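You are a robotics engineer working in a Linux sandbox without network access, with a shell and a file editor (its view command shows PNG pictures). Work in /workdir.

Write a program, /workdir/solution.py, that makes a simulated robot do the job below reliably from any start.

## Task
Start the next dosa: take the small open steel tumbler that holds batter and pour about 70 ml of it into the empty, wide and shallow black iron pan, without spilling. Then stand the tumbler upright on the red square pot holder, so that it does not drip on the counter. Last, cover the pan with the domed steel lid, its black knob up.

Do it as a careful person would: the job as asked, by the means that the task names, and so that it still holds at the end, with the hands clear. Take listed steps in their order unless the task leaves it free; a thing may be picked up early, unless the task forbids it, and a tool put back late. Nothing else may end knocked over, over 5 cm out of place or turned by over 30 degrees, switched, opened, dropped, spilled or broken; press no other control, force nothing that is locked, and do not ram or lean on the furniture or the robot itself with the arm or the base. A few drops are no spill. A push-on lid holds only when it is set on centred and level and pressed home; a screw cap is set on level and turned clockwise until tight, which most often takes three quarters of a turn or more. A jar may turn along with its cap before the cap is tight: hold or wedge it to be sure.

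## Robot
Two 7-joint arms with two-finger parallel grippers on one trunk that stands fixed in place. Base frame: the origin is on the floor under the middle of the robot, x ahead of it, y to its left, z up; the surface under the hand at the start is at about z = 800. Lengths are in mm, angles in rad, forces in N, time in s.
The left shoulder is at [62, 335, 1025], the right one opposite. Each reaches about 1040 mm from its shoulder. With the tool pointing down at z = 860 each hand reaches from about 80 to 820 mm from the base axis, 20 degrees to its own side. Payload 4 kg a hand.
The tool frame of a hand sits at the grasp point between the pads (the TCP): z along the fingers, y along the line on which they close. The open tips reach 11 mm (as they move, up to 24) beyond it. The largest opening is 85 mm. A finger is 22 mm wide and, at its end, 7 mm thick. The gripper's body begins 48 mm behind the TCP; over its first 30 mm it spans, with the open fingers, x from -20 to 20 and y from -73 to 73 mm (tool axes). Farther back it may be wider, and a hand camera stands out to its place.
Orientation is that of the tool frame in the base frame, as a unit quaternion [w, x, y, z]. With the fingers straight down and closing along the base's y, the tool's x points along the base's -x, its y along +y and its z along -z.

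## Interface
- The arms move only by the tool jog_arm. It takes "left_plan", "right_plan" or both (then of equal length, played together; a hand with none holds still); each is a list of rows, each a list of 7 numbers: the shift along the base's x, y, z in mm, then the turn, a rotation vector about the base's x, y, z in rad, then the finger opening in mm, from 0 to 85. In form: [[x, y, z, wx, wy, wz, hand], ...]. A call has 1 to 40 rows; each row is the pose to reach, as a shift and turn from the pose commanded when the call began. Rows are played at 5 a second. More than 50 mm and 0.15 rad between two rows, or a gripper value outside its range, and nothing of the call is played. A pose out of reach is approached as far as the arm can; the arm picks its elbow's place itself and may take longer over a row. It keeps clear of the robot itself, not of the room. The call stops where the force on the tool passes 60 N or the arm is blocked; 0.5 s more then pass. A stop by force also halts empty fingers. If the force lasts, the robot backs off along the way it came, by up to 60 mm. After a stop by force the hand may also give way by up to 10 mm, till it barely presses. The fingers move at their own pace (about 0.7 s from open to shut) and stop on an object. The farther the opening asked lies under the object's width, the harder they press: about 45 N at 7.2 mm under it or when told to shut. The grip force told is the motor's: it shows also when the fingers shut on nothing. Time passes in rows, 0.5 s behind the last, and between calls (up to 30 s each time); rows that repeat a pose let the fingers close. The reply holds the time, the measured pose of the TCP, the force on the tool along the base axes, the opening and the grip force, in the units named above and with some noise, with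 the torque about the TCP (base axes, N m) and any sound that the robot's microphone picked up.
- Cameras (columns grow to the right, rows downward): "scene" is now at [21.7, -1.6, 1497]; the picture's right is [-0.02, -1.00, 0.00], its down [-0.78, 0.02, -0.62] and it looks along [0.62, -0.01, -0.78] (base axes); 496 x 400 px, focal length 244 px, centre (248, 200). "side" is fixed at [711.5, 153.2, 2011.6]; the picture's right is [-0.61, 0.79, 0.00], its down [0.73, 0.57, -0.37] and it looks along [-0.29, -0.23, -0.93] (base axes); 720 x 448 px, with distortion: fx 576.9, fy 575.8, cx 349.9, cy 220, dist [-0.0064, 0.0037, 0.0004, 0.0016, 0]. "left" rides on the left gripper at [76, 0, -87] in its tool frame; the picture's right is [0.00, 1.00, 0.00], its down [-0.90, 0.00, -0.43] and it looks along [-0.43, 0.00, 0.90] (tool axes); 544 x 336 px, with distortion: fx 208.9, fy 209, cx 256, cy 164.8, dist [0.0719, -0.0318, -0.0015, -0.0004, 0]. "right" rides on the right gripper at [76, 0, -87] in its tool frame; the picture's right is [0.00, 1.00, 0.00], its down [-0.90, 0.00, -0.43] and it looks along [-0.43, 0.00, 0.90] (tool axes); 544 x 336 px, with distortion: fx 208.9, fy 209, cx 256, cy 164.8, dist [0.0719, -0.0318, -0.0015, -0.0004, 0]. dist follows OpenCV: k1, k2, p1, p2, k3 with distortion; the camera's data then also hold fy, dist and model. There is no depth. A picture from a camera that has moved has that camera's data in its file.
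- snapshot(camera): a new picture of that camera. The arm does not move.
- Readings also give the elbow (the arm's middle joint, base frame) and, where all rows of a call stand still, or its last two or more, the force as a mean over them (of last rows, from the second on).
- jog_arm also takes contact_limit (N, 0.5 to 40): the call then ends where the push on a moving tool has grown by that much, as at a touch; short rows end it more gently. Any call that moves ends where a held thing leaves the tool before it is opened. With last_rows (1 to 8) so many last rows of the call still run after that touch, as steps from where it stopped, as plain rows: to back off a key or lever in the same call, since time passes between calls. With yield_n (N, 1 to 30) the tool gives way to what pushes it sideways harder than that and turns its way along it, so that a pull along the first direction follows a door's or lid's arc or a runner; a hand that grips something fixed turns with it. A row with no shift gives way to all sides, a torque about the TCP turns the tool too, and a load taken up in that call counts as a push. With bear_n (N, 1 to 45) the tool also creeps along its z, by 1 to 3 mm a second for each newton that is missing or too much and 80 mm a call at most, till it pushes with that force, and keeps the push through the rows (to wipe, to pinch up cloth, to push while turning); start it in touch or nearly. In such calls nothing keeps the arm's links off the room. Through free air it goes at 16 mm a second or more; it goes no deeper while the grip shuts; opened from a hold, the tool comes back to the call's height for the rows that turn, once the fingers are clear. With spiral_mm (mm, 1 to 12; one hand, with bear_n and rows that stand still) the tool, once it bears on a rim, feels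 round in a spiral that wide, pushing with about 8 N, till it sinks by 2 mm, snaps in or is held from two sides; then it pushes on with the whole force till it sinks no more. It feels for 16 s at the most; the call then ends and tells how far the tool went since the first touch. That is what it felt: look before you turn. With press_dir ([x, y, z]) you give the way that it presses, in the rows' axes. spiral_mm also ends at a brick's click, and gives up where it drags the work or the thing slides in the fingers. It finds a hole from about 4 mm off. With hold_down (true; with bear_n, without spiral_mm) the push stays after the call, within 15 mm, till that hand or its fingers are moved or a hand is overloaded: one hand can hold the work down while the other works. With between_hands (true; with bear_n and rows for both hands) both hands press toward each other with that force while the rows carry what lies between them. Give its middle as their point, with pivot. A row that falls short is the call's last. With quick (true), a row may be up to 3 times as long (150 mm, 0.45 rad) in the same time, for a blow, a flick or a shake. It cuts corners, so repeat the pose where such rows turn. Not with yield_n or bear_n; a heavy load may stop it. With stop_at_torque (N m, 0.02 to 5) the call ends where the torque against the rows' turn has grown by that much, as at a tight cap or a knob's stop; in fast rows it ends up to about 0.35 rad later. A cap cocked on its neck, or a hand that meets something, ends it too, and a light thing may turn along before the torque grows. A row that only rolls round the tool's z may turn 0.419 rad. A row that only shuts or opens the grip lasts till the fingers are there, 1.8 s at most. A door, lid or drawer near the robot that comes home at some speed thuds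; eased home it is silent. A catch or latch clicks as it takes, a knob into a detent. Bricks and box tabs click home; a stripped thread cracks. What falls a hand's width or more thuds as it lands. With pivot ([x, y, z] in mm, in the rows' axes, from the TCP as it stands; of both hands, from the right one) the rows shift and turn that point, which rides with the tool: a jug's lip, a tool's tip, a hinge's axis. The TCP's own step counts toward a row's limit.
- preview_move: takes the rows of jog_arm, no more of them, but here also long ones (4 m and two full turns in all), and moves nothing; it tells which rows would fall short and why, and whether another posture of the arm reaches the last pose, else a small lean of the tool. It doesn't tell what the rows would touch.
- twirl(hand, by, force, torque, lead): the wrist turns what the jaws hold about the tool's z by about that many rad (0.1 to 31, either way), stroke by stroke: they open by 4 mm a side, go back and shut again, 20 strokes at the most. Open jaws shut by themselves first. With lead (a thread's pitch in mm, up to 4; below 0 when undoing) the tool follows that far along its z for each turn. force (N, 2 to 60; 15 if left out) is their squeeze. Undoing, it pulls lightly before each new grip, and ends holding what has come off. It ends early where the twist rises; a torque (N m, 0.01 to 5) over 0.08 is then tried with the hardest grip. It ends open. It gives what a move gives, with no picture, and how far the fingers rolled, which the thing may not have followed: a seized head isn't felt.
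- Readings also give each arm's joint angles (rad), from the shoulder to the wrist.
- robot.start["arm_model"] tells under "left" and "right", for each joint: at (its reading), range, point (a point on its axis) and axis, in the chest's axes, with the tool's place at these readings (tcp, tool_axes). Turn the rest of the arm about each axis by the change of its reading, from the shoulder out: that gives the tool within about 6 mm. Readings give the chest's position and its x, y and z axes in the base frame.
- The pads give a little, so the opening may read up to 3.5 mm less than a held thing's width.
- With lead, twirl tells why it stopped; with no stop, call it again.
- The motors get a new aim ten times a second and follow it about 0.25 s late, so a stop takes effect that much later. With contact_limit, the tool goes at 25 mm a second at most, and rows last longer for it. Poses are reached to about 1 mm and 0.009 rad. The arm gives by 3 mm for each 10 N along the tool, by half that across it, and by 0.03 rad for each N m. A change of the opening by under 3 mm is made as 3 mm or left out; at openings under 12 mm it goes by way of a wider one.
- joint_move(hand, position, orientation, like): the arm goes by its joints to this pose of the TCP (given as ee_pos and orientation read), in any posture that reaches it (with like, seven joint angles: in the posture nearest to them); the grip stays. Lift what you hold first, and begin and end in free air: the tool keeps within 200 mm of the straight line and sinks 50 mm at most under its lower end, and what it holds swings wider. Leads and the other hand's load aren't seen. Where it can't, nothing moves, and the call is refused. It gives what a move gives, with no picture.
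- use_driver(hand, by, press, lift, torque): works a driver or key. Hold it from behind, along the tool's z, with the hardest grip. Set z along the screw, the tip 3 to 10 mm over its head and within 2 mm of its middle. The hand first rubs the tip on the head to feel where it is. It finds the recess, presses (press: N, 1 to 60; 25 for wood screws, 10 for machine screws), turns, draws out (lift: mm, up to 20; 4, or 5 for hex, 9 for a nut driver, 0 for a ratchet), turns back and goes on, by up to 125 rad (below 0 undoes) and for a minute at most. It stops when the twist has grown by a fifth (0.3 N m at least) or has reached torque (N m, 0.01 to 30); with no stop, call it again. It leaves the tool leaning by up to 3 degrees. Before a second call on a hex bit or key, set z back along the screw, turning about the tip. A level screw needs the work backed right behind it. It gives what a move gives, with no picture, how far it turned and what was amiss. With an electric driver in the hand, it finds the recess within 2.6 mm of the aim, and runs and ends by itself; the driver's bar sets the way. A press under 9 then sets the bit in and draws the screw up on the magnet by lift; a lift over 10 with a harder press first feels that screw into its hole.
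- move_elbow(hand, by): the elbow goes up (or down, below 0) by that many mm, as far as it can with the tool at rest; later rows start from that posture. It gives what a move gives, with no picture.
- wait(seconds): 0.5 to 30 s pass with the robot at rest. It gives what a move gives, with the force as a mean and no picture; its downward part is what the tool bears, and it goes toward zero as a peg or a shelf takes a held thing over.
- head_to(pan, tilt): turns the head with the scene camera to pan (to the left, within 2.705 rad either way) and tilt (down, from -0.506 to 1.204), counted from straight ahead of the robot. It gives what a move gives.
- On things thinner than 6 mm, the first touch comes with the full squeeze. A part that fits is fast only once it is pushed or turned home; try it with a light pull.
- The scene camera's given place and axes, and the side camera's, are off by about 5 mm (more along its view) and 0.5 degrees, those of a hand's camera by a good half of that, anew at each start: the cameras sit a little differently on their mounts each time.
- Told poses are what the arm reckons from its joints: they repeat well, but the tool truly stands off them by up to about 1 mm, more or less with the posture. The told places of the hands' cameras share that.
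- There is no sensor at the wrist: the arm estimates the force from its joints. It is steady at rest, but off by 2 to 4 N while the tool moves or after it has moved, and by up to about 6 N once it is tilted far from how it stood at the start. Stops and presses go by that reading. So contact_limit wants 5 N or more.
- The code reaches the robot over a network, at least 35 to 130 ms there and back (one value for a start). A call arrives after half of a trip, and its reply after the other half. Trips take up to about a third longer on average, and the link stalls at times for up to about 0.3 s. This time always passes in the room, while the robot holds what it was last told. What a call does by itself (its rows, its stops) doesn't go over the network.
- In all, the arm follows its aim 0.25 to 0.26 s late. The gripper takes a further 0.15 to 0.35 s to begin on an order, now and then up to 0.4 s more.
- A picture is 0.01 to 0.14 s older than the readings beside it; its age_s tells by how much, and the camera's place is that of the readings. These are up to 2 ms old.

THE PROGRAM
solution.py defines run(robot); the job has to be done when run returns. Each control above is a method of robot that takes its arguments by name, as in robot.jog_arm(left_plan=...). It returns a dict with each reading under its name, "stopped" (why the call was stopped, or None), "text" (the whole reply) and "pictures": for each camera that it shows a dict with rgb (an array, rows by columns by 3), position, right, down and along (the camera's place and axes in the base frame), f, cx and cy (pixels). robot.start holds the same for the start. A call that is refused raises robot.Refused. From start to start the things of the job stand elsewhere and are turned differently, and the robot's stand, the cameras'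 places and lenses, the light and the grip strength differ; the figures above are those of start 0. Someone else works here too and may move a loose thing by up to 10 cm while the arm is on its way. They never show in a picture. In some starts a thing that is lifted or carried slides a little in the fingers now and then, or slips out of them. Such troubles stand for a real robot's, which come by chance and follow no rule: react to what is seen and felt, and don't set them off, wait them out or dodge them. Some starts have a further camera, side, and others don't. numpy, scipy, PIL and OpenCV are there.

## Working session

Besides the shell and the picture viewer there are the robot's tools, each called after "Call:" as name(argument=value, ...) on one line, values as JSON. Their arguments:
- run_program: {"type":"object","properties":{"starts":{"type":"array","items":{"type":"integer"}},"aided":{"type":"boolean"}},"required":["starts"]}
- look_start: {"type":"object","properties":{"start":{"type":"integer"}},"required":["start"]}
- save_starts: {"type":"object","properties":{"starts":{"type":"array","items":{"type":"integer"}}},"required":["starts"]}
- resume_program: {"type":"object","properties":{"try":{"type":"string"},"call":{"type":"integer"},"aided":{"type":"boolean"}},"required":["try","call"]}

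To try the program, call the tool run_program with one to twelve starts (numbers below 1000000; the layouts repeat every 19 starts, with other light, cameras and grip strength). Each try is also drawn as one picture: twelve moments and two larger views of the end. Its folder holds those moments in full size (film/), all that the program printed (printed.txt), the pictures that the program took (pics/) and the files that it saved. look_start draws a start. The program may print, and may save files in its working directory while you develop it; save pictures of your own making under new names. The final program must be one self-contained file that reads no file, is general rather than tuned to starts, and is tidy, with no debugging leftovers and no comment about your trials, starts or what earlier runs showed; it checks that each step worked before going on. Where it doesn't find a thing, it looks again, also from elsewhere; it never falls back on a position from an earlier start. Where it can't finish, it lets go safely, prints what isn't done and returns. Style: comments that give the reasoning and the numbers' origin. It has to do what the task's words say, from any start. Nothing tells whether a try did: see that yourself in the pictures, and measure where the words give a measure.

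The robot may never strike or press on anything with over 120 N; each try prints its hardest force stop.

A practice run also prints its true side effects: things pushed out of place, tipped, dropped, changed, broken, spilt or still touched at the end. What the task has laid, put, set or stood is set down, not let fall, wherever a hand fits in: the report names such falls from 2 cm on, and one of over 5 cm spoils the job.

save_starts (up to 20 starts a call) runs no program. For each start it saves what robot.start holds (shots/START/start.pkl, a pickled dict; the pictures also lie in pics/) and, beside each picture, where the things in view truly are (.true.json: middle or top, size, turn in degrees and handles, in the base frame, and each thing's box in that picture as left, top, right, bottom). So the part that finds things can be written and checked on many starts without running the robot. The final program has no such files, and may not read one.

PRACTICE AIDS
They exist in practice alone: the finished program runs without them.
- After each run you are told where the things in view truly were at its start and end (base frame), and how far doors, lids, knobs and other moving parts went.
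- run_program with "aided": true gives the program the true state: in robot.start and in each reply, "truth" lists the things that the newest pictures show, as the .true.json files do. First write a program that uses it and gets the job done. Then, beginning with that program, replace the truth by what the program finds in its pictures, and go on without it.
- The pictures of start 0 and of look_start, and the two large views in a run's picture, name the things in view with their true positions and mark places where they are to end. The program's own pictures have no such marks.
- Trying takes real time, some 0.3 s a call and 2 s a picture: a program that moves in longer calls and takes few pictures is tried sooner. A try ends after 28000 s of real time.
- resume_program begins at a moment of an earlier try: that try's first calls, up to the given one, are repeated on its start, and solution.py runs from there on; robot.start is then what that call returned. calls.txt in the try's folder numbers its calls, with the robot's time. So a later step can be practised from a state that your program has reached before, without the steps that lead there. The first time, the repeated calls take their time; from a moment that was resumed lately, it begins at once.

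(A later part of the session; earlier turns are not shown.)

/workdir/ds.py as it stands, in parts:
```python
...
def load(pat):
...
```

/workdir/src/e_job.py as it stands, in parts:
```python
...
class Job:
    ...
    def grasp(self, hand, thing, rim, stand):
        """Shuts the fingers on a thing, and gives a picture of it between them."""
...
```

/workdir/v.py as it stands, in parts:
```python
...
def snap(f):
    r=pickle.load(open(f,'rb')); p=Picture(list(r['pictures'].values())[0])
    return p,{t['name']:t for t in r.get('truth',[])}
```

```bash
cd /workdir && cat src/z_dev.py && cat src/c_batter.py && cat lg.sh && cat t21.py && ls runs | tail -30 && ls
```

```text
# ---- development harness
import pickle, inspect, sys
np.set_printoptions(precision=1, suppress=True, linewidth=200)
_truth = {}
_notes = []
class _Spy:
    def __init__(s, robot): s._r = robot; s.start = s.last = robot.start; s.Refused = robot.Refused; s.n = 0; s._t(robot.start)
    def _t(s, r):
        for t in r.get("truth", []):
            old = _truth.get(t["name"])
            if t["name"] in ("steel tumbler", "steel pan lid", "iron dosa pan", "pot holder") and old and np.linalg.norm(np.subtract(old["centre"], t["centre"])) > 3:
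                h = {"steel tumbler": "right", "steel pan lid": "left"}.get(t["name"])
                if not h or s.last[h + "_finger_gap"] > 80: print("MOVED #%d" % s.n, t["name"], old["centre"], t["centre"])
            _truth[t["name"]] = t
    def __getattr__(s, name):
        def call(**kw):
            r = getattr(s._r, name)(**kw); s.n += 1; s._t(r)
            who = [f.function for f in inspect.stack()[1:9] if not f.function.startswith("<")]
            if name == "snapshot":
                tag = "-".join([w for w in who if w not in ("look", "look_at", "head_view", "head_views", "hand_views", "search", "search_worktop", "confirm")][:2])
                pickle.dump(dict(r, last={k: v for k, v in s.last.items() if k not in ("pictures", "text")}), open("snap_%03d_%s_%s.pkl" % (s.n, kw["camera"], tag), "wb"))
                for n in ("steel tumbler", "steel pan lid"):
                    for t in r.get("truth", []):
                        h = "right" if "tumb" in n else "left"
                        if t["name"] == n and s.last[h + "_finger_gap"] < 80:
                            w, x, y, z = s.last[h + "_orientation"]
                            print("   #%d true in hand" % s.n, Rotation.from_quat([x, y, z, w]).as_matrix().T @ (np.array(t["centre"]) - s.last[h + "_ee_pos"]), "tilt", t["tilt"])
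            else:
                s.last = r
                h = kw.get("hand") or ("left" if "left_plan" in kw else "right" if "right_plan" in kw else None)
                extra = [l for l in r["text"].split("\n") if "reach" in l or "sound" in l or "heard" in l]
                if h:
                    print("   #%d t%.0f %s %s" % (s.n, r["time_s"], h[0], "/".join(who[1:5])), np.round(r[h + "_ee_pos"]).astype(int), "q", np.array(r[h + "_joint angles"]), "ez %.0f gap %.1f" % (r[h + "_elbow"][2], r[h + "_finger_gap"]), r["stopped"] or "", extra or "")
                if extra or r["stopped"] and "contact_limit" not in kw: print("EVENT #%d" % s.n, (r["stopped"] or "")[:150], str(extra)[:200])
            return r
        return call
def _logged(find, name, z):
    def f(picture, box, *a, **k):
        c = find(picture, box, *a, **k)
        t = _truth.get(name)
        if t:
            t = np.array([*t["centre"][:2], t["foot_top_z"][z > 0] + (2 if z == 0 else -0.5)])
            print("   find", name, None if c is None else c - t)
            if USE_TRUTH: return t
        else: print("   find", name, c)
        return c
    return f
find_tumbler = TUMBLER.find = _logged(find_tumbler, "steel tumbler", 1)
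find_lid = LID.find = _logged(find_lid, "steel pan lid", 0)
find_pan = _logged(find_pan, "iron dosa pan", 1)
find_holder = _logged(find_holder, "pot holder", 1)
_check = Hand.check_load
def check_load(self):
    try: return _check(self)
    finally:
        if self.load: print("   held", self.rim, np.degrees([np.arctan2(-self.axis[2], self.axis[0]) - self.load.pitch, self.axis[1]]), "share %.2f" % _share[0], "rim z %.1f" % self.load_rim()[2])
Hand.check_load = check_load
_share = [0]; _held = refit_held
def refit_held(*a, **k):
    r = _held(*a, **k); _share[0] = r[2]; return r
for _n in ("level_on_far_wall", "level_by_outline"):
    def _w(f, n):
        def g(*a):
            r = f(*a); print("   %s %.1f ml" % (n, volume_at(r))); return r
        return g
    globals()[_n] = _w(globals()[_n], _n)
_pour = Spout.pour
def _p(s, b, t): print("   pour", np.degrees([b, t])); return _pour(s, b, t)
Spout.pour = _p
_lower = Hand.lower
def _l(s, d):
    z = s.position[2]; r = _lower(s, d); print("   lower %.1f went %.1f" % (d, z - s.position[2]), r); return r
Hand.lower = _l
_fit = fit_ring
def fit_ring(picture, centre, radius, *a):
    r = _fit(picture, centre, radius, *a)
    if sys._getframe(1).f_code.co_name == "cover_pan": print("   lid miss", centre - r[0], "share %.2f" % r[2], "true", [np.subtract(_truth[n]["centre"], _truth["iron dosa pan"]["centre"]) for n in _truth if n == "steel pan lid"], [_truth[n]["tilt"] for n in _truth if n == "steel pan lid"])
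    return r
_run = run
def run(robot):
    import sys
    out = sys.stdout
    sys.stdout = open("log.txt", "w", buffering=1)
    try: _run(_Spy(robot))
    finally: sys.stdout = out
    print("".join(l for l in open("log.txt") if l[:5] in ("MOVED", "EVENT", "Tryin", "Stopp", "Done:", "Poure", "The l", "The r"))[-500:])


# ---------------------------------------------------------------------------------- the batter

# The tumbler's inside is a cone, measured by fitting the batter's edge from six sides at three levels.
INNER_FOOT = 25.85
INNER_SLOPE = 0.078
INNER_FLOOR = 2.0
# The point over which the tilted batter stops running, as radius and height. It stands 3.6 mm proud of
# the wall where the lip begins to flare, because batter is thick. Fitted to levels after tilts of 56 to 76 degrees.
CREST = (29.1, 88.9)


def inner_radius(level):
    return INNER_FOOT + INNER_SLOPE * level


def volume_at(level):
    return np.pi * (inner_radius(level) ** 3 - inner_radius(INNER_FLOOR) ** 3) / (3 * INNER_SLOPE) / 1000


def tilt_that_leaves(volume):
    """The tilt at which the tumbler keeps just this much: all that lies below the crest, slice by slice."""
    tilts = rad(np.arange(95.0, 10.0, -0.5))
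    levels = np.arange(INNER_FLOOR + 0.25, TUMBLER_HEIGHT, 0.5)
    radii = inner_radius(levels)
    chord = np.clip((CREST[0] - (CREST[1] - levels) / np.tan(tilts[:, None])) / radii, -1, 1)
    kept = 0.5 * np.sum(radii ** 2 * (np.arccos(chord) - chord * np.sqrt(1 - chord ** 2)), 1) / 1000
    return np.interp(volume, kept, tilts)


def level_on_far_wall(picture, rim, axis):
    """The batter's level, where it meets the far wall: going up, the last sharp step from dark to light.

    It holds in any light, but is only as good as the axis.
    """
    far = unit(np.cross(axis, np.cross(rim - picture.position, axis)))
    bearings = rad(np.arange(-40, 31, 2.5))[:, None, None]
    levels = np.arange(0, 80, 0.25)[:, None]
    wall = rim + (levels - TUMBLER_HEIGHT) * axis \
        + inner_radius(levels) * (np.cos(bearings) * far + np.sin(bearings) * np.cross(far, axis))
    grey = np.log(picture.sample(picture.project(wall)).mean(-1) + BLACK)
    rise = np.percentile(gaussian_filter1d(grey, 3, axis=1, order=1), 65, axis=0)
    step = rise - gaussian_filter1d(rise, 16)       # less the steel's own slow shading
    steps = levels[(step == maximum_filter(step, 9)) & (step > 0.35 * step.max())]
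    # The batter's shadowed margin makes a step as well, up to 9 mm under the true one.
    return steps[steps < levels[step.argmax()] + 9].max()


def level_by_outline(picture, rim, axis):
    """The batter's level, by a fit of its whole edge. It needs no exact axis, but a bright glint can mislead it."""
    def outline(p):
        """The batter's edge for p = (shift x, shift y, level), and where the near wall doesn't hide it."""
        edge = circle(rim + (p[2] - TUMBLER_HEIGHT) * axis + [p[0], p[1], 0], inner_radius(p[2]))
        throat = rim - 8 * axis         # where the lip begins to flare
        return edge, np.linalg.norm(picture.slide_to(edge, throat[2]) - throat, axis=1) < 31

    def clarity(level):
        edge, in_view = outline((0, 0, level))
        return sharpness(edge[in_view]).mean()

    def misses(p):
        return np.append(np.sum((picture.project(outline(p)[0]) - edges) * normal, 1)[usable], 0.03 * p[:2])

    sharpness = picture.sharpness(0.7, 0.04)
    p = np.array([0, 0, max(np.arange(4, 80, 0.5), key=clarity)])
    for reach in (3.5, 2.5, 2.5):
        edge, in_view = outline(p)
        strip, offsets, pixels, normal = picture.across(edge, reach + 2)
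        slope = np.abs(gaussian_filter1d(np.log(strip.mean(-1) + BLACK), 2, axis=1, order=1))
        # The outermost clear step is the edge; those inside it are shadows and glints on the batter.
        steps = (slope == maximum_filter(slope, (1, 3)))[:, 8:-8]
        steps &= slope[:, 8:-8] > np.maximum(0.005, 0.3 * slope[:, 8:-8].max(1, keepdims=True))
        edges = pixels + normal * np.where(steps, offsets[8:-8], -reach).max(1, keepdims=True)
        usable = in_view & steps.any(1)
        p = least_squares(misses, p, loss="cauchy", f_scale=0.3).x
    return p[2]
#!/bin/bash
# lg.sh run from to
awk -v a=$2 -v b=$3 '{ if (match($0,/#[0-9]+/)) n=substr($0,RSTART+1,RLENGTH-1)+0; if (n>=a && n<=b) print }' runs/$1/log.txt | sed -E 's/try_move\/|move\///g; s/\/persist//; s/stopped in row ([0-9]+).*changed.*/TOUCH \1/; s/\[.(left|right) hand out of reach.*joint ([0-9]).*/REACH j\2/; s/^ +//' | grep -vE "^MOVED #[0-9]+ (drip|lid|low|burner|tall|square)" | if [ -z "$4" ]; then sed -E 's/q \[[^]]*\] ez [0-9]+//'; else cat; fi | cut -c1-170
from v import *
import os; NK=int(os.environ["NK"])
def fit_rings(picture, centre, rings, axis=UP, lean_doubt=1e-4):
    sideways = circle(0, 1, axis, 4)[:2] * lean_doubt
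    def outlines(p):
        lean = unit(axis + p[3:] @ sideways)
        return [circle(centre + p[:3] + height * lean, radius, lean, 120 if radius>30 else NK) for radius, height in rings]
    def misses(p):
        return np.sum((picture.project(np.vstack(outlines(p))) - edges) * normal, 1)
    p = np.zeros(5)
    for reach in (4.0, 2.5, 1.5):
        edges, normal, strength = map(np.concatenate, zip(*(edge_points(picture, outline, reach) for outline in outlines(p))))
        weight = np.clip(strength / 0.04, 0, 1)
        p = least_squares(lambda p: np.append(weight * misses(p), [0.1, 0.3, 0.3] * p[2:]), p, loss="cauchy", f_scale=0.35).x
    ok=(np.abs(misses(p)) < 0.7) & (strength > 0.02)
    return centre + p[:3], unit(axis + p[3:] @ sideways), np.array([ok.mean(),ok[:120].mean()])
def held_lid(picture, rim, axis, pads, KR, KH):
    sharpness = picture.sharpness(1.0, 0.06)
    ahead_dir=unit(np.cross(pads, UP))
    down, ahead = np.mgrid[-3:13:1.0, -4:4.1:1.0].reshape(2, -1, 1)
    knobs = rim + KH*axis - down*UP + ahead*ahead_dir
    sc = picture.sharpness(1.0, 0.2)(knobs[:,None]+circle(0,KR,axis,60)).mean(1)
    guesses=[]
    for knob in knobs[np.argsort(-sc)[:3]]:
        a,b=rad(np.mgrid[-24:25:1.5,-24:25:1.5]).reshape(2,-1,1)
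        sw=turn(a*pads+b*ahead_dir)
        pts=knob+(circle(-KH*axis,LID_RIM,axis,60)@sw.transpose(0,2,1))
        s=sharpness(pts).mean(1); k=s.argmax(); guesses.append((s[k],knob-KH*sw[k]@axis,sw[k]@axis))
    rings=[(LID_RIM,0),(KR,KH)]
    stayed=fit_rings(picture,rim,rings,axis,0.03)
    slid=max((fit_rings(picture,c,rings,a,0.03) for _,c,a in guesses),key=lambda f:f[2][0])
    return slid if slid[2][0]>stayed[2][0]+0.05 else stayed
def seq(d):
    fs=sorted(glob.glob(d+'/snap*_left_*'))
    if '014' in d: fs=sorted(glob.glob('runs/013_start14/snap_096*'))+fs
    for f in fs:
        r=pickle.load(open(f,'rb')); l=r['last']
        if l.get('left_finger_gap',0)>80: continue
        if 'R' in l: R=l['R']
        else: w,x,y,z=l['left_orientation']; R=Rotation.from_quat([x,y,z,w]).as_matrix()
        yield int(f.split('snap_')[1][:3]),Picture(r['pictures']['left']),R,np.array(l['left_ee_pos']),{t['name']:t for t in r['truth']}['steel pan lid']
if __name__=='__main__':
  KR,KH=map(float,sys.argv[1:3])
  for d in sorted(sum([glob.glob(a) for a in sys.argv[3:]],[])):
    rim=None; s=d[5:]
    for n,p,R,P,t in seq(d):
        if rim is None:
            c=find_lid(p,around(P,40)); rim,ax=R.T@(c-P),R.T@UP; bias=rim+30*ax-R.T@(t['centre']-P)
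        c,a,sh=find_held_lid(p,P+R@rim,R@ax,P,R[:,1]); sh=(sh,sh); rim,ax=R.T@(c-P),R.T@a
        e=rim+30*ax-R.T@(t['centre']-P)-bias
        s+=' | e%.0f p%.1f r%.1f T%d s%.2f/%.2f'%(np.linalg.norm(e),np.degrees(np.cross(UP,a)@R[:,1]),np.degrees(a@R[:,1]),t['tilt'],*sh)
    print(s)
002_start0
003_start0
004_start0
005_start1
005_start15
007_start2
008_start3
008_start4
008_start5
008_start6
008_start7
008_start8
009_start5
010_start10
010_start11
010_start9
011_start9
012_start9
013_start12
013_start13
013_start14
013_start16
013_start9
014_start14
015_start14
015_start17
015_start18
015_start19
015_start20
016_start14
base.py
build.sh
ds.py
fe.py
fit.py
kin.py
lg.sh
mont.py
old
pics
probe1.py
probe2.py
probe3.py
probe4.py
runs
shots
solution.py
src
start0
survey.py
t1.py
t10.py
t11.py
t12.py
t13.py
t14.py
t15.py
t16.py
t17.py
t18.py
t19.py
t2.py
t20.py
t21.py
t22.py
t3.py
t4.py
t5.py
t6.py
t7.py
t8.py
t9.py
tile.py
tilep.py
v.py
viz
```

```bash
cd /workdir && cat v.py | head -40; cat tilep.py; ls runs/015_start14 | head -80; ./lg.sh 015_start14 60 140
```

```text
import glob, json, pickle, sys
exec(open('src/a_head.py').read()+open('src/b_vision.py').read())
np.set_printoptions(precision=1,suppress=True,linewidth=220)
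def start(s):
    d=pickle.load(open(f'shots/{s}/start.pkl','rb')); th={}
    for f in glob.glob(f'shots/{s}/pics/*.true.json'):
        for t in json.load(open(f))['things']: th[t['name']]=np.array(t['centre'])
    return d,th
def snap(f):
    r=pickle.load(open(f,'rb')); p=Picture(list(r['pictures'].values())[0])
    return p,{t['name']:t for t in r.get('truth',[])}
import sys, cv2, numpy as np, pickle, glob
# tilep.py out cols scale crop globs
out=sys.argv[1]; cols=int(sys.argv[2]); sc=float(sys.argv[3]); c=sys.argv[4]; ims=[]
for f in sys.argv[5:]:
    r=pickle.load(open(f,'rb')); im=list(r['pictures'].values())[0]['rgb'][:,:,::-1].copy()
    if c!='-': x0,y0,x1,y1=map(int,c.split(',')); im=im[y0:y1,x0:x1]
    im=cv2.resize(im,None,fx=sc,fy=sc,interpolation=cv2.INTER_CUBIC if sc>=1 else cv2.INTER_AREA)
    cv2.putText(im,f.split('/')[-1][5:-4],(4,14),0,0.45,(0,255,255),1); ims.append(im)
h=max(i.shape[0] for i in ims); w=max(i.shape[1] for i in ims); rows=(len(ims)+cols-1)//cols
M=np.zeros((rows*h,cols*w,3),np.uint8)
for k,i in enumerate(ims): M[k//cols*h:k//cols*h+i.shape[0],k%cols*w:k%cols*w+i.shape[1]]=i
cv2.imwrite(out,M)
calls.txt
film
film.png
log.txt
pics
printed.txt
snap_004_scene_locate-take_tumbler.pkl
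snap_005_scene_take_tumbler-pour.pkl
snap_008_right_close_in-grasp.pkl
snap_010_right_close_in-grasp.pkl
snap_012_right_close_in-grasp.pkl
snap_014_right_close_in-grasp.pkl
snap_016_right_grasp-take_tumbler.pkl
snap_018_right_check_load-check_load.pkl
snap_020_right_locate_pan-pour.pkl
snap_022_right_locate_pan-pour.pkl
snap_026_right_check_load-check_load.pkl
snap_029_right_check_load-check_load.pkl
snap_032_right_check_load-check_load.pkl
snap_034_right_check_load-check_load.pkl
snap_036_right_check_load-check_load.pkl
snap_038_right_check_load-check_load.pkl
snap_040_right_check_load-check_load.pkl
snap_044_right_check_load-check_load.pkl
snap_047_right_check_load-check_load.pkl
snap_050_right_check_load-check_load.pkl
snap_052_right_check_load-check_load.pkl
snap_054_right_check_load-check_load.pkl
snap_056_right_check_load-check_load.pkl
snap_058_right_check_load-check_load.pkl
snap_060_right_check_load-check_load.pkl
snap_064_right_check_load-check_load.pkl
snap_067_right_check_load-check_load.pkl
snap_069_scene_stand_tumbler-persist.pkl
snap_071_scene_stand_tumbler-persist.pkl
snap_073_scene_stand_tumbler-persist.pkl
snap_074_right_check_load-check_load.pkl
snap_077_right_check_load-check_load.pkl
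snap_082_right_stand_tumbler-persist.pkl
snap_087_scene_locate-cover_pan.pkl
snap_090_left_close_in-grasp.pkl
snap_092_left_close_in-grasp.pkl
snap_094_left_close_in-grasp.pkl
snap_096_left_grasp-cover_pan.pkl
snap_098_left_check_load-check_load.pkl
snap_100_left_locate_pan-cover_pan.pkl
snap_101_left_check_load-check_load.pkl
snap_108_scene_locate-cover_pan.pkl
snap_111_left_close_in-grasp.pkl
snap_113_left_close_in-grasp.pkl
snap_118_scene_locate-cover_pan.pkl
snap_121_left_close_in-grasp.pkl
snap_123_left_close_in-grasp.pkl
snap_128_scene_locate-cover_pan.pkl
snap_131_left_close_in-grasp.pkl
snap_133_left_close_in-grasp.pkl
snap_138_scene_locate-cover_pan.pkl
snap_141_left_close_in-grasp.pkl
snap_143_left_close_in-grasp.pkl
snap_148_scene_locate-cover_pan.pkl
snap_151_left_close_in-grasp.pkl
snap_153_left_close_in-grasp.pkl
solution.py
#60 true in hand [-8.4 -1.  13.2] tilt 76
held [32.8  0.2 -6.5] [-3.3  0.1] share 0.78 rim z 1046.0
#61 t115 r follow/steady/pour [ 763 -129 1040]  gap 63.7  
#62 t121 r follow/tip/pour/_p [ 765 -128 1041]  gap 63.7  
#64 true in hand [-11.3  -1.9  15.7] tilt 1
held [34.2 -0.7 -6.5] [-3.3  0.1] share 0.80 rim z 1075.5
#65 t126 r follow/steady/batter_left [ 764 -128 1040]  gap 63.7  
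level_on_far_wall 29.3 ml
level_by_outline 34.9 ml
Poured about 70 ml.
#66 t127 r follow/carry/rise [ 765 -129 1068]  gap 63.7  
#67 true in hand [-11.5  -2.2  16.2] tilt 1
held [33.5 -0.7 -6.4] [-3.3  0.1] share 0.87 rim z 1101.2
#69 true in hand [-11.6  -2.2  16.1] tilt 1
find pot holder [-9.1  1.9 -0.5]
#70 t135 r follow/carry/stand_tumbler [ 438  247 1066]  gap 62.6  
#71 true in hand [-6.1 -1.1 14.5] tilt 2
find pot holder [-9.   2.  -0.5]
#72 t137 r follow/carry/stand_tumbler [438 246 918]  gap 62.6  
#73 true in hand [-6.8 -1.4 14.6] tilt 1
find pot holder None
#74 true in hand [-6.8 -1.4 14.6] tilt 1
held [39.6 -0.9 -6.5] [-3.3  0.1] share 0.98 rim z 956.9
#75 t139 r follow/carry/set_down [437 245 899]  gap 62.6  
#76 t144 r lower/_l/set_down/stand_tumbler [438 245 870]  gap 62.6 TOUCH 24
lower 38.0 went 28.7 True
#77 true in hand [-6.5 -2.1 14.1] tilt 1
held [39.4 -0.8 -6.3] [-3.3  0.1] share 0.97 rim z 909.2
#78 t146 r grip/release/set_down/stand_tumbler [438 245 870]  gap 82.2  
#79 t148 r follow/release/set_down [417 188 898]  gap 82.2  
#80 t149 r follow/release/set_down [417 189 928]  gap 85.0  
#81 t152 r follow/release/set_down [ 396  133 1000]  gap 85.0  
find steel tumbler [-2.3 -3.7  4.3]
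find pot holder [-12.9  -0.7  -0.5]
#83 t154 r follow/rise [ 396  133 1110]  gap 85.0  
#84 t159 r go_to/locate/cover_pan [ 502 -242 1215]  gap 85.0  
#85 t165 r go_to/locate/cover_pan [ 345 -618 1315]  gap 85.0  
find steel pan lid [3.1 2.7 5.6]
#88 t172 l go_to/close_in/grasp/cover_pan [ 502  241 1215]  gap 85.0  
#89 t180 l close_in/grasp/cover_pan [ 340   22 1004]  gap 85.0  
find steel pan lid [ 1.1 -3.1 -1.7]
#91 t184 l follow/close_in/grasp [328 -46 912]  gap 85.0  
find steel pan lid [ 0.3 -3.5 -2.3]
#93 t187 l follow/close_in/grasp [320 -94 864]  gap 85.0  
find steel pan lid [-0.2 -3.5 -2.3]
#95 t189 l grip/grasp/cover_pan [320 -94 864]  gap 33.6  
#96 true in hand [-25.4  -0.4  19.3] tilt 0
find steel pan lid [-0.2 -3.9 -2.4]
#97 t193 l follow/carry/rise [ 321  -93 1071]  gap 33.2  
#98 true in hand [-29.4  -1.6  19.8] tilt 3
held [-55.4  -2.6  40.1] [0.6 2.7] share 0.57 rim z 1003.4
#99 t197 l follow/carry/look_at [ 512   78 1105]  gap 33.2  
#100 true in hand [-29.9  -0.4  20.2] tilt 1
find iron dosa pan [ 4.7 -2.1 -6. ]
#101 true in hand [-29.9  -0.4  20.2] tilt 1
held [-56.3  -2.4  40.5] [0.6 2.7] share 0.54 rim z 1035.9
#102 t202 l follow/carry/cover_pan [ 771  -73 1095]  gap 0.0 stopped in row 16 (left hand): the held thing left the tool; the commanded pose is now the measured one 
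EVENT #102 stopped in row 16 (left hand): the held thing left the tool; the commanded pose is now the measured one []
Trying again, since the lid slipped out of the fingers.
#103 t204 l grip/rise/run [ 771  -73 1095]  gap 85.0  
#104 t205 l follow/rise [ 771  -73 1110]  gap 85.0  
#105 t214 l go_to/locate/cover_pan [ 502  241 1214]  gap 85.0  
#106 t220 l go_to/locate/cover_pan [ 345  617 1314]  gap 85.0  
find steel pan lid None
find steel pan lid [ 5.2  7.6 22.2]
#109 t227 l go_to/close_in/grasp/cover_pan [ 502  241 1215]  gap 85.0  
#110 t230 l close_in/grasp/cover_pan [ 660    0 1165]  gap 85.0  
find steel pan lid [ 6.5  4.7 18. ]
#112 t234 l follow/close_in/grasp [ 714  -33 1073]  gap 85.0  
find steel pan lid None
Trying again, since the lid is out of the hand's sight.
#114 t236 l follow/rise [ 714  -33 1109]  gap 85.0  
#115 t239 l go_to/locate/cover_pan [ 502  241 1214]  gap 85.0  
#116 t244 l go_to/locate/cover_pan [ 344  618 1314]  gap 85.0  
find steel pan lid None
find steel pan lid [ 5.1  7.6 22.3]
#119 t252 l go_to/close_in/grasp/cover_pan [ 502  242 1215]  gap 85.0  
#120 t256 l close_in/grasp/cover_pan [ 659    0 1165]  gap 85.0  
find steel pan lid [ 9.1  4.7 16.7]
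#122 t260 l follow/close_in/grasp [ 717  -33 1074]  gap 85.0  
find steel pan lid None
Trying again, since the lid is out of the hand's sight.
#124 t261 l follow/rise [ 717  -33 1110]  gap 85.0  
#125 t264 l go_to/locate/cover_pan [ 502  241 1215]  gap 85.0  
#126 t270 l go_to/locate/cover_pan [ 345  618 1315]  gap 85.0  
find steel pan lid None
find steel pan lid [ 4.8  7.6 22.5]
#129 t277 l go_to/close_in/grasp/cover_pan [ 502  242 1215]  gap 85.0  
#130 t281 l close_in/grasp/cover_pan [ 659    0 1165]  gap 85.0  
find steel pan lid [ 6.8  4.6 17. ]
#132 t285 l follow/close_in/grasp [ 715  -33 1074]  gap 85.0  
find steel pan lid None
Trying again, since the lid is out of the hand's sight.
#134 t286 l follow/rise [ 715  -33 1110]  gap 85.0  
#135 t289 l go_to/locate/cover_pan [ 502  242 1215]  gap 85.0  
#136 t295 l go_to/locate/cover_pan [ 344  618 1315]  gap 85.0  
find steel pan lid None
find steel pan lid [ 4.6  7.7 22.6]
#139 t302 l go_to/close_in/grasp/cover_pan [ 503  241 1215]  gap 85.0  
#140 t306 l close_in/grasp/cover_pan [ 658    0 1165]  gap 85.0  
find steel pan lid [ 6.5  4.6 17.9]
```

```bash
cd /workdir && cat runs/015_start14/printed.txt | tail -30; echo ------; tail -12 runs/013_start14/printed.txt; echo -----; ./lg.sh 013_start14 94 110; echo; ./lg.sh 015_start18 94 125; python3 tilep.py viz/askew.png 2 1.3 - runs/015_start14/snap_108* runs/015_start14/snap_111* runs/015_start14/snap_113* runs/015_start14/snap_100*
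```

```text
70 ml.
EVENT #102 stopped in row 16 (left hand): the held thing left the tool; the commanded pose is now the measured one []
Trying again, since the lid slipped out of the fingers.
Trying again, since the lid is out of the hand's sight.
Trying again, since the lid is out of the hand's sight.
Trying again, since the lid is out of the hand's sight.
Trying again, since the lid is out of the hand's sight.
Stopped, since the lid is out of the hand's sight. Not done: covering the pan; the last check.

------
Poured about 70 ml.
Trying again, since the left arm was stopped on its way.
Stopped, since the left arm was stopped on its way. Not done: covering the pan; the last check.
EVENT #106 stopped in row 19 (left hand): the held thing left the tool; the commanded pose is now the measured one []
The left hand stays where it is, since the lid slipped out of the fingers.

-----
#95 t185 l grip/grasp/cover_pan [320 -94 864]  gap 33.6  
#96 true in hand [-25.5  -0.2  19.1] tilt 0
find steel pan lid [-0.3 -3.9 -2.4]
#97 t189 l follow/carry/rise [ 320  -94 1072]  gap 33.6  
#98 true in hand [-26.   -0.5  19. ] tilt 0
held [-52.3  -0.6  38.6] [-0.2  0. ] share 0.59 rim z 1007.4
#99 t193 l follow/carry/look_at [ 510   79 1101]  gap 33.6  
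#100 true in hand [-25.5  -0.5  19.7] tilt 0
find iron dosa pan [ 4.7 -2.3 -6. ]
#101 t197 l follow/carry/cover_pan [ 778  -79 1090]  gap 32.9  
#102 true in hand [-31.5  -2.9  20.4] tilt 7
held [-41.6  -1.3  21.4] [-0.2  0. ] share 0.30 rim z 1042.8
#103 t200 l follow/carry/set_down [ 786  -77 1032]  gap 32.9  
Trying again, since the left arm was stopped on its way.
#104 t201 l follow/carry/rise [ 785  -84 1041]  gap 32.9  
Stopped, since the left arm was stopped on its way. Not done: covering the pan; the last check.
#105 t202 l follow/carry/rise [ 784  -84 1055]  gap 32.9  
#106 t206 l follow/carry/let_go [ 402  -99 1055]  gap 0.0 stopped in row 19 (left hand): the held thing left the tool; the commanded pose is now the measured one 
EVENT #106 stopped in row 19 (left hand): the held thing left the tool; the commanded pose is now the measured one []
The left hand stays where it is, since the lid slipped out of the fingers.

#95 t181 l follow/close_in/grasp [ 298 -250  865]  gap 85.3  
find steel pan lid [ 1.3 -1.2 -1.4]
#97 t183 l grip/grasp/cover_pan [ 298 -250  865]  gap 33.2  
#98 true in hand [-24.7  -0.5  22.9] tilt 0
find steel pan lid [ 0.9 -1.7 -1.5]
#99 t187 l follow/carry/rise [ 297 -250 1071]  gap 33.2  
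#100 true in hand [-31.5   0.2  23.9] tilt 1
held [-56.7  -2.9  42.3] [0.1 0. ] share 0.57 rim z 1001.0
#101 t192 l follow/carry/look_at [ 503  115 1107]  gap 33.2  
#102 true in hand [-31.1   0.5  24.1] tilt 1
find iron dosa pan [ 1.8 -1.1 -3.1]
#103 true in hand [-31.1   0.5  24.1] tilt 1
held [-57.3  -1.3  40.9] [0.1 0. ] share 0.56 rim z 1036.9
#104 t197 l follow/carry/cover_pan [ 774  -29 1095]  gap 30.4  
#105 true in hand [-35.9  -0.6  25. ] tilt 2
held [-60.4  -0.   44.8] [-0.9  3.1] share 0.57 rim z 1019.9
#106 t199 l follow/carry/set_down [ 774  -22 1066]  gap 30.4  
#107 t204 l lower/_l/set_down/cover_pan [ 774  -24 1042]  gap 30.0 TOUCH 21
lower 38.0 went 24.1 True
#108 true in hand [-37.3  -0.3  23.6] tilt 1
held [-63.8  -0.9  39.6] [-0.9  3.1] share 0.52 rim z 967.1
#109 t205 l follow/carry/set_down [ 779  -24 1046]  gap 30.0  
#110 t208 l lower/_l/set_down/cover_pan [ 780  -23 1043]  gap 0.0 stopped in row 8 (left hand): the held thing left the tool; the commanded pose is now the measured one 
Trying again, since the lid slipped out of the fingers.
#111 t210 l grip/rise/run [ 780  -24 1042]  gap 85.3  
#112 t211 l follow/rise [ 780  -23 1110]  gap 85.3  
#113 t220 l go_to/locate/cover_pan [ 503  241 1215]  gap 85.3  
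#114 t226 l go_to/locate/cover_pan [ 344  618 1315]  gap 85.3  
find steel pan lid None
find steel pan lid [5.8 1.7 9.6]
#117 t233 l go_to/close_in/grasp/cover_pan [ 502  241 1215]  gap 85.3  
#118 t237 l close_in/grasp/cover_pan [ 678   29 1165]  gap 85.3  
find steel pan lid [0.7 4.4 4.2]
#120 t240 l follow/close_in/grasp [ 729    3 1073]  gap 85.3  
find steel pan lid [-1.1  6.3  5.3]
#122 t243 l follow/close_in/grasp [ 770  -16 1025]  gap 85.3  
find steel pan lid [-2.1  7.3  5.9]
#124 t245 l grip/grasp/cover_pan [ 767  -20 1025]  gap 33.6  
#125 true in hand [-21.9  -0.6  26.7] tilt 3
find steel pan lid [2.9 7.7 3.8]
```

View /workdir/viz/askew.png

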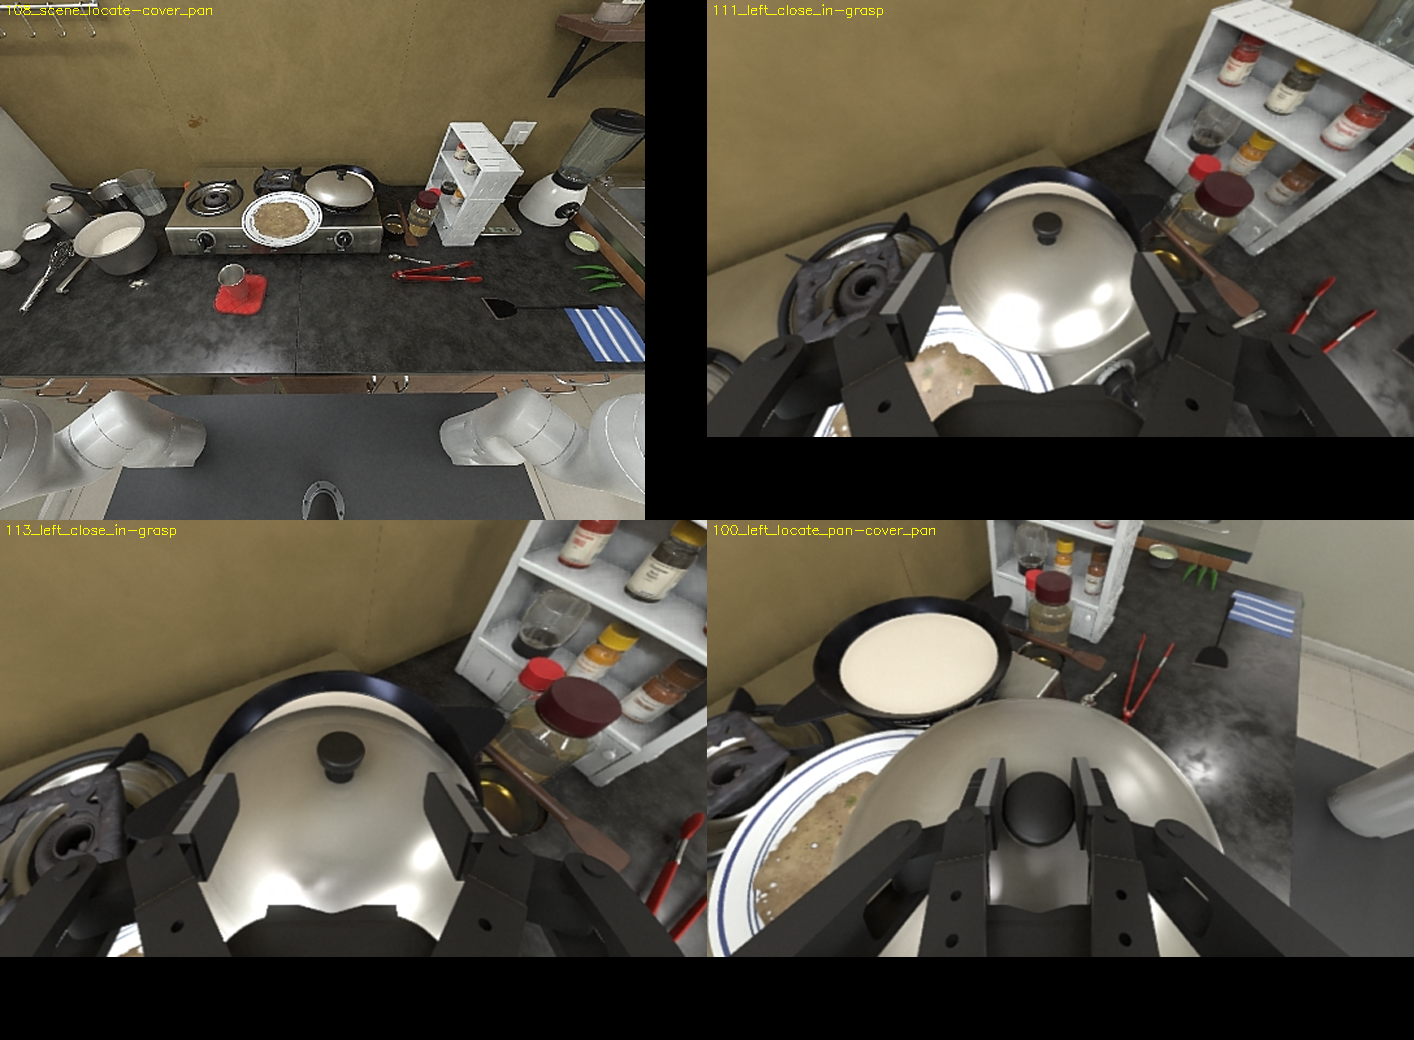

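```bash
cd /workdir && cat > t23.py <<'EOF'
from v import *
for f in sorted(glob.glob('runs/01[35]_start*/snap_*_left_*')):
    p,th=snap(f)
    t=th.get('steel pan lid'); q=th.get('iron dosa pan')
    r=pickle.load(open(f,'rb'))
    if t and q and t['centre'][0]>650 and r['last'].get('left_finger_gap',85)>80:
        print(f[5:45], np.subtract(t['centre'],q['centre']), t['tilt'], t['foot_top_z'], t.get('size'), q['foot_top_z'], p.position)
EOF
python3 t23.py; python3 - <<'EOF'
import pickle
r=pickle.load(open('/workdir/runs/015_start14/snap_111_left_close_in-grasp.pkl','rb'))
for t in r['truth']:
    if 'lid' in t['name'] or 'pan' in t['name']: print(t)
EOF
```

```text
013_start12/snap_107_left_cover_pan-pers [ 1. -1. 39.] 1 [960.0, 1026.0] [232.0, 232.0, 64.0] [941.0, 967.0] [ 643.7   40.7 1274.6]
013_start13/snap_111_left_cover_pan-pers [ 1. -2. 39.] 1 [958.0, 1028.0] [232.0, 232.0, 64.0] [941.0, 967.0] [ 643.1   -2.9 1273. ]
013_start16/snap_111_left_cover_pan-pers [ 1. -1. 39.] 0 [960.0, 1026.0] [232.0, 232.0, 64.0] [941.0, 967.0] [ 646.5   -2.8 1274.3]
013_start9/snap_111_left_cover_pan-persi [ 0. -1. 39.] 1 [960.0, 1026.0] [232.0, 232.0, 64.0] [941.0, 967.0] [ 691.8   -5.6 1278.8]
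015_start14/snap_111_left_close_in-grasp [-22.  14.  42.] 10 [941.0, 1051.0] [232.0, 232.0, 64.0] [941.0, 967.0] [ 626.4   18.1 1274.5]
015_start14/snap_113_left_close_in-grasp [-22.  14.  42.] 10 [941.0, 1051.0] [232.0, 232.0, 64.0] [941.0, 967.0] [ 681.5  -14.  1182.2]
015_start14/snap_121_left_close_in-grasp [-22.  14.  42.] 10 [941.0, 1051.0] [232.0, 232.0, 64.0] [941.0, 967.0] [ 625.6   17.9 1273.8]
015_start14/snap_123_left_close_in-grasp [-22.  14.  42.] 10 [941.0, 1051.0] [232.0, 232.0, 64.0] [941.0, 967.0] [ 684.3  -14.6 1183. ]
015_start14/snap_131_left_close_in-grasp [-22.  14.  42.] 10 [941.0, 1051.0] [232.0, 232.0, 64.0] [941.0, 967.0] [ 626.    18.3 1274.4]
015_start14/snap_133_left_close_in-grasp [-22.  14.  42.] 10 [941.0, 1051.0] [232.0, 232.0, 64.0] [941.0, 967.0] [ 681.9  -14.1 1182.7]
015_start14/snap_141_left_close_in-grasp [-22.  14.  42.] 10 [941.0, 1051.0] [232.0, 232.0, 64.0] [941.0, 967.0] [ 625.3   18.6 1274.3]
015_start14/snap_143_left_close_in-grasp [-22.  14.  42.] 10 [941.0, 1051.0] [232.0, 232.0, 64.0] [941.0, 967.0] [ 681.8  -14.3 1182. ]
015_start14/snap_151_left_close_in-grasp [-22.  14.  42.] 10 [941.0, 1051.0] [232.0, 232.0, 64.0] [941.0, 967.0] [ 626.3   18.  1274.5]
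015_start14/snap_153_left_close_in-grasp [-22.  14.  42.] 10 [941.0, 1051.0] [232.0, 232.0, 64.0] [941.0, 967.0] [ 683.4  -17.9 1182.4]
015_start17/snap_112_left_cover_pan-pers [ 1. -1. 39.] 1 [958.0, 1027.0] [232.0, 232.0, 64.0] [941.0, 967.0] [ 642.9   -3.2 1273.2]
015_start18/snap_119_left_close_in-grasp [-1.  3. 39.] 3 [954.0, 1032.0] [232.0, 232.0, 64.0] [941.0, 967.0] [ 644.4   45.3 1274.3]
015_start18/snap_121_left_close_in-grasp [-1.  3. 39.] 3 [954.0, 1032.0] [232.0, 232.0, 64.0] [941.0, 967.0] [ 694.9   19.5 1182.8]
015_start18/snap_123_left_close_in-grasp [-1.  3. 39.] 3 [954.0, 1032.0] [232.0, 232.0, 64.0] [941.0, 967.0] [ 736.1   -0.  1133.8]
015_start18/snap_145_left_cover_pan-pers [-1. -1. 39.] 1 [958.0, 1028.0] [232.0, 232.0, 64.0] [941.0, 967.0] [ 634.2   47.3 1278.1]
015_start19/snap_112_left_cover_pan-pers [ 2. -1. 39.] 1 [958.0, 1027.0] [232.0, 232.0, 64.0] [941.0, 967.0] [ 645.4   -2.4 1273.2]
015_start20/snap_132_left_cover_pan-pers [ 2. -3. 39.] 2 [956.0, 1030.0] [232.0, 232.0, 64.0] [941.0, 967.0] [ 659.7   46.1 1283.4]
{'name': 'iron dosa pan', 'centre': [779.0, -79.0, 954.0], 'size': [351.0, 251.0, 26.0], 'yaw': -101.0, 'tilt': 0, 'foot_top_z': [941.0, 967.0]}
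{'name': 'steel pan lid', 'centre': [757.0, -65.0, 996.0], 'size': [232.0, 232.0, 64.0], 'yaw': -21.0, 'tilt': 10, 'foot_top_z': [941.0, 1051.0]}
{'name': 'low pan support', 'centre': [778.0, -74.0, 925.0], 'size': [205.0, 205.0, 31.0], 'yaw': -45.0, 'tilt': 0, 'foot_top_z': [910.0, 941.0]}
{'name': 'tall pan support', 'centre': [852.0, 157.0, 927.0], 'size': [216.0, 216.0, 34.0], 'yaw': -47.0, 'tilt': 0, 'foot_top_z': [910.0, 944.0]}
{'name': 'lid', 'centre': [721.0, -363.0, 940.0], 'size': [70.0, 70.0, 25.0], 'yaw': -72.0, 'tilt': 0, 'foot_top_z': [927.0, 952.0]}
```

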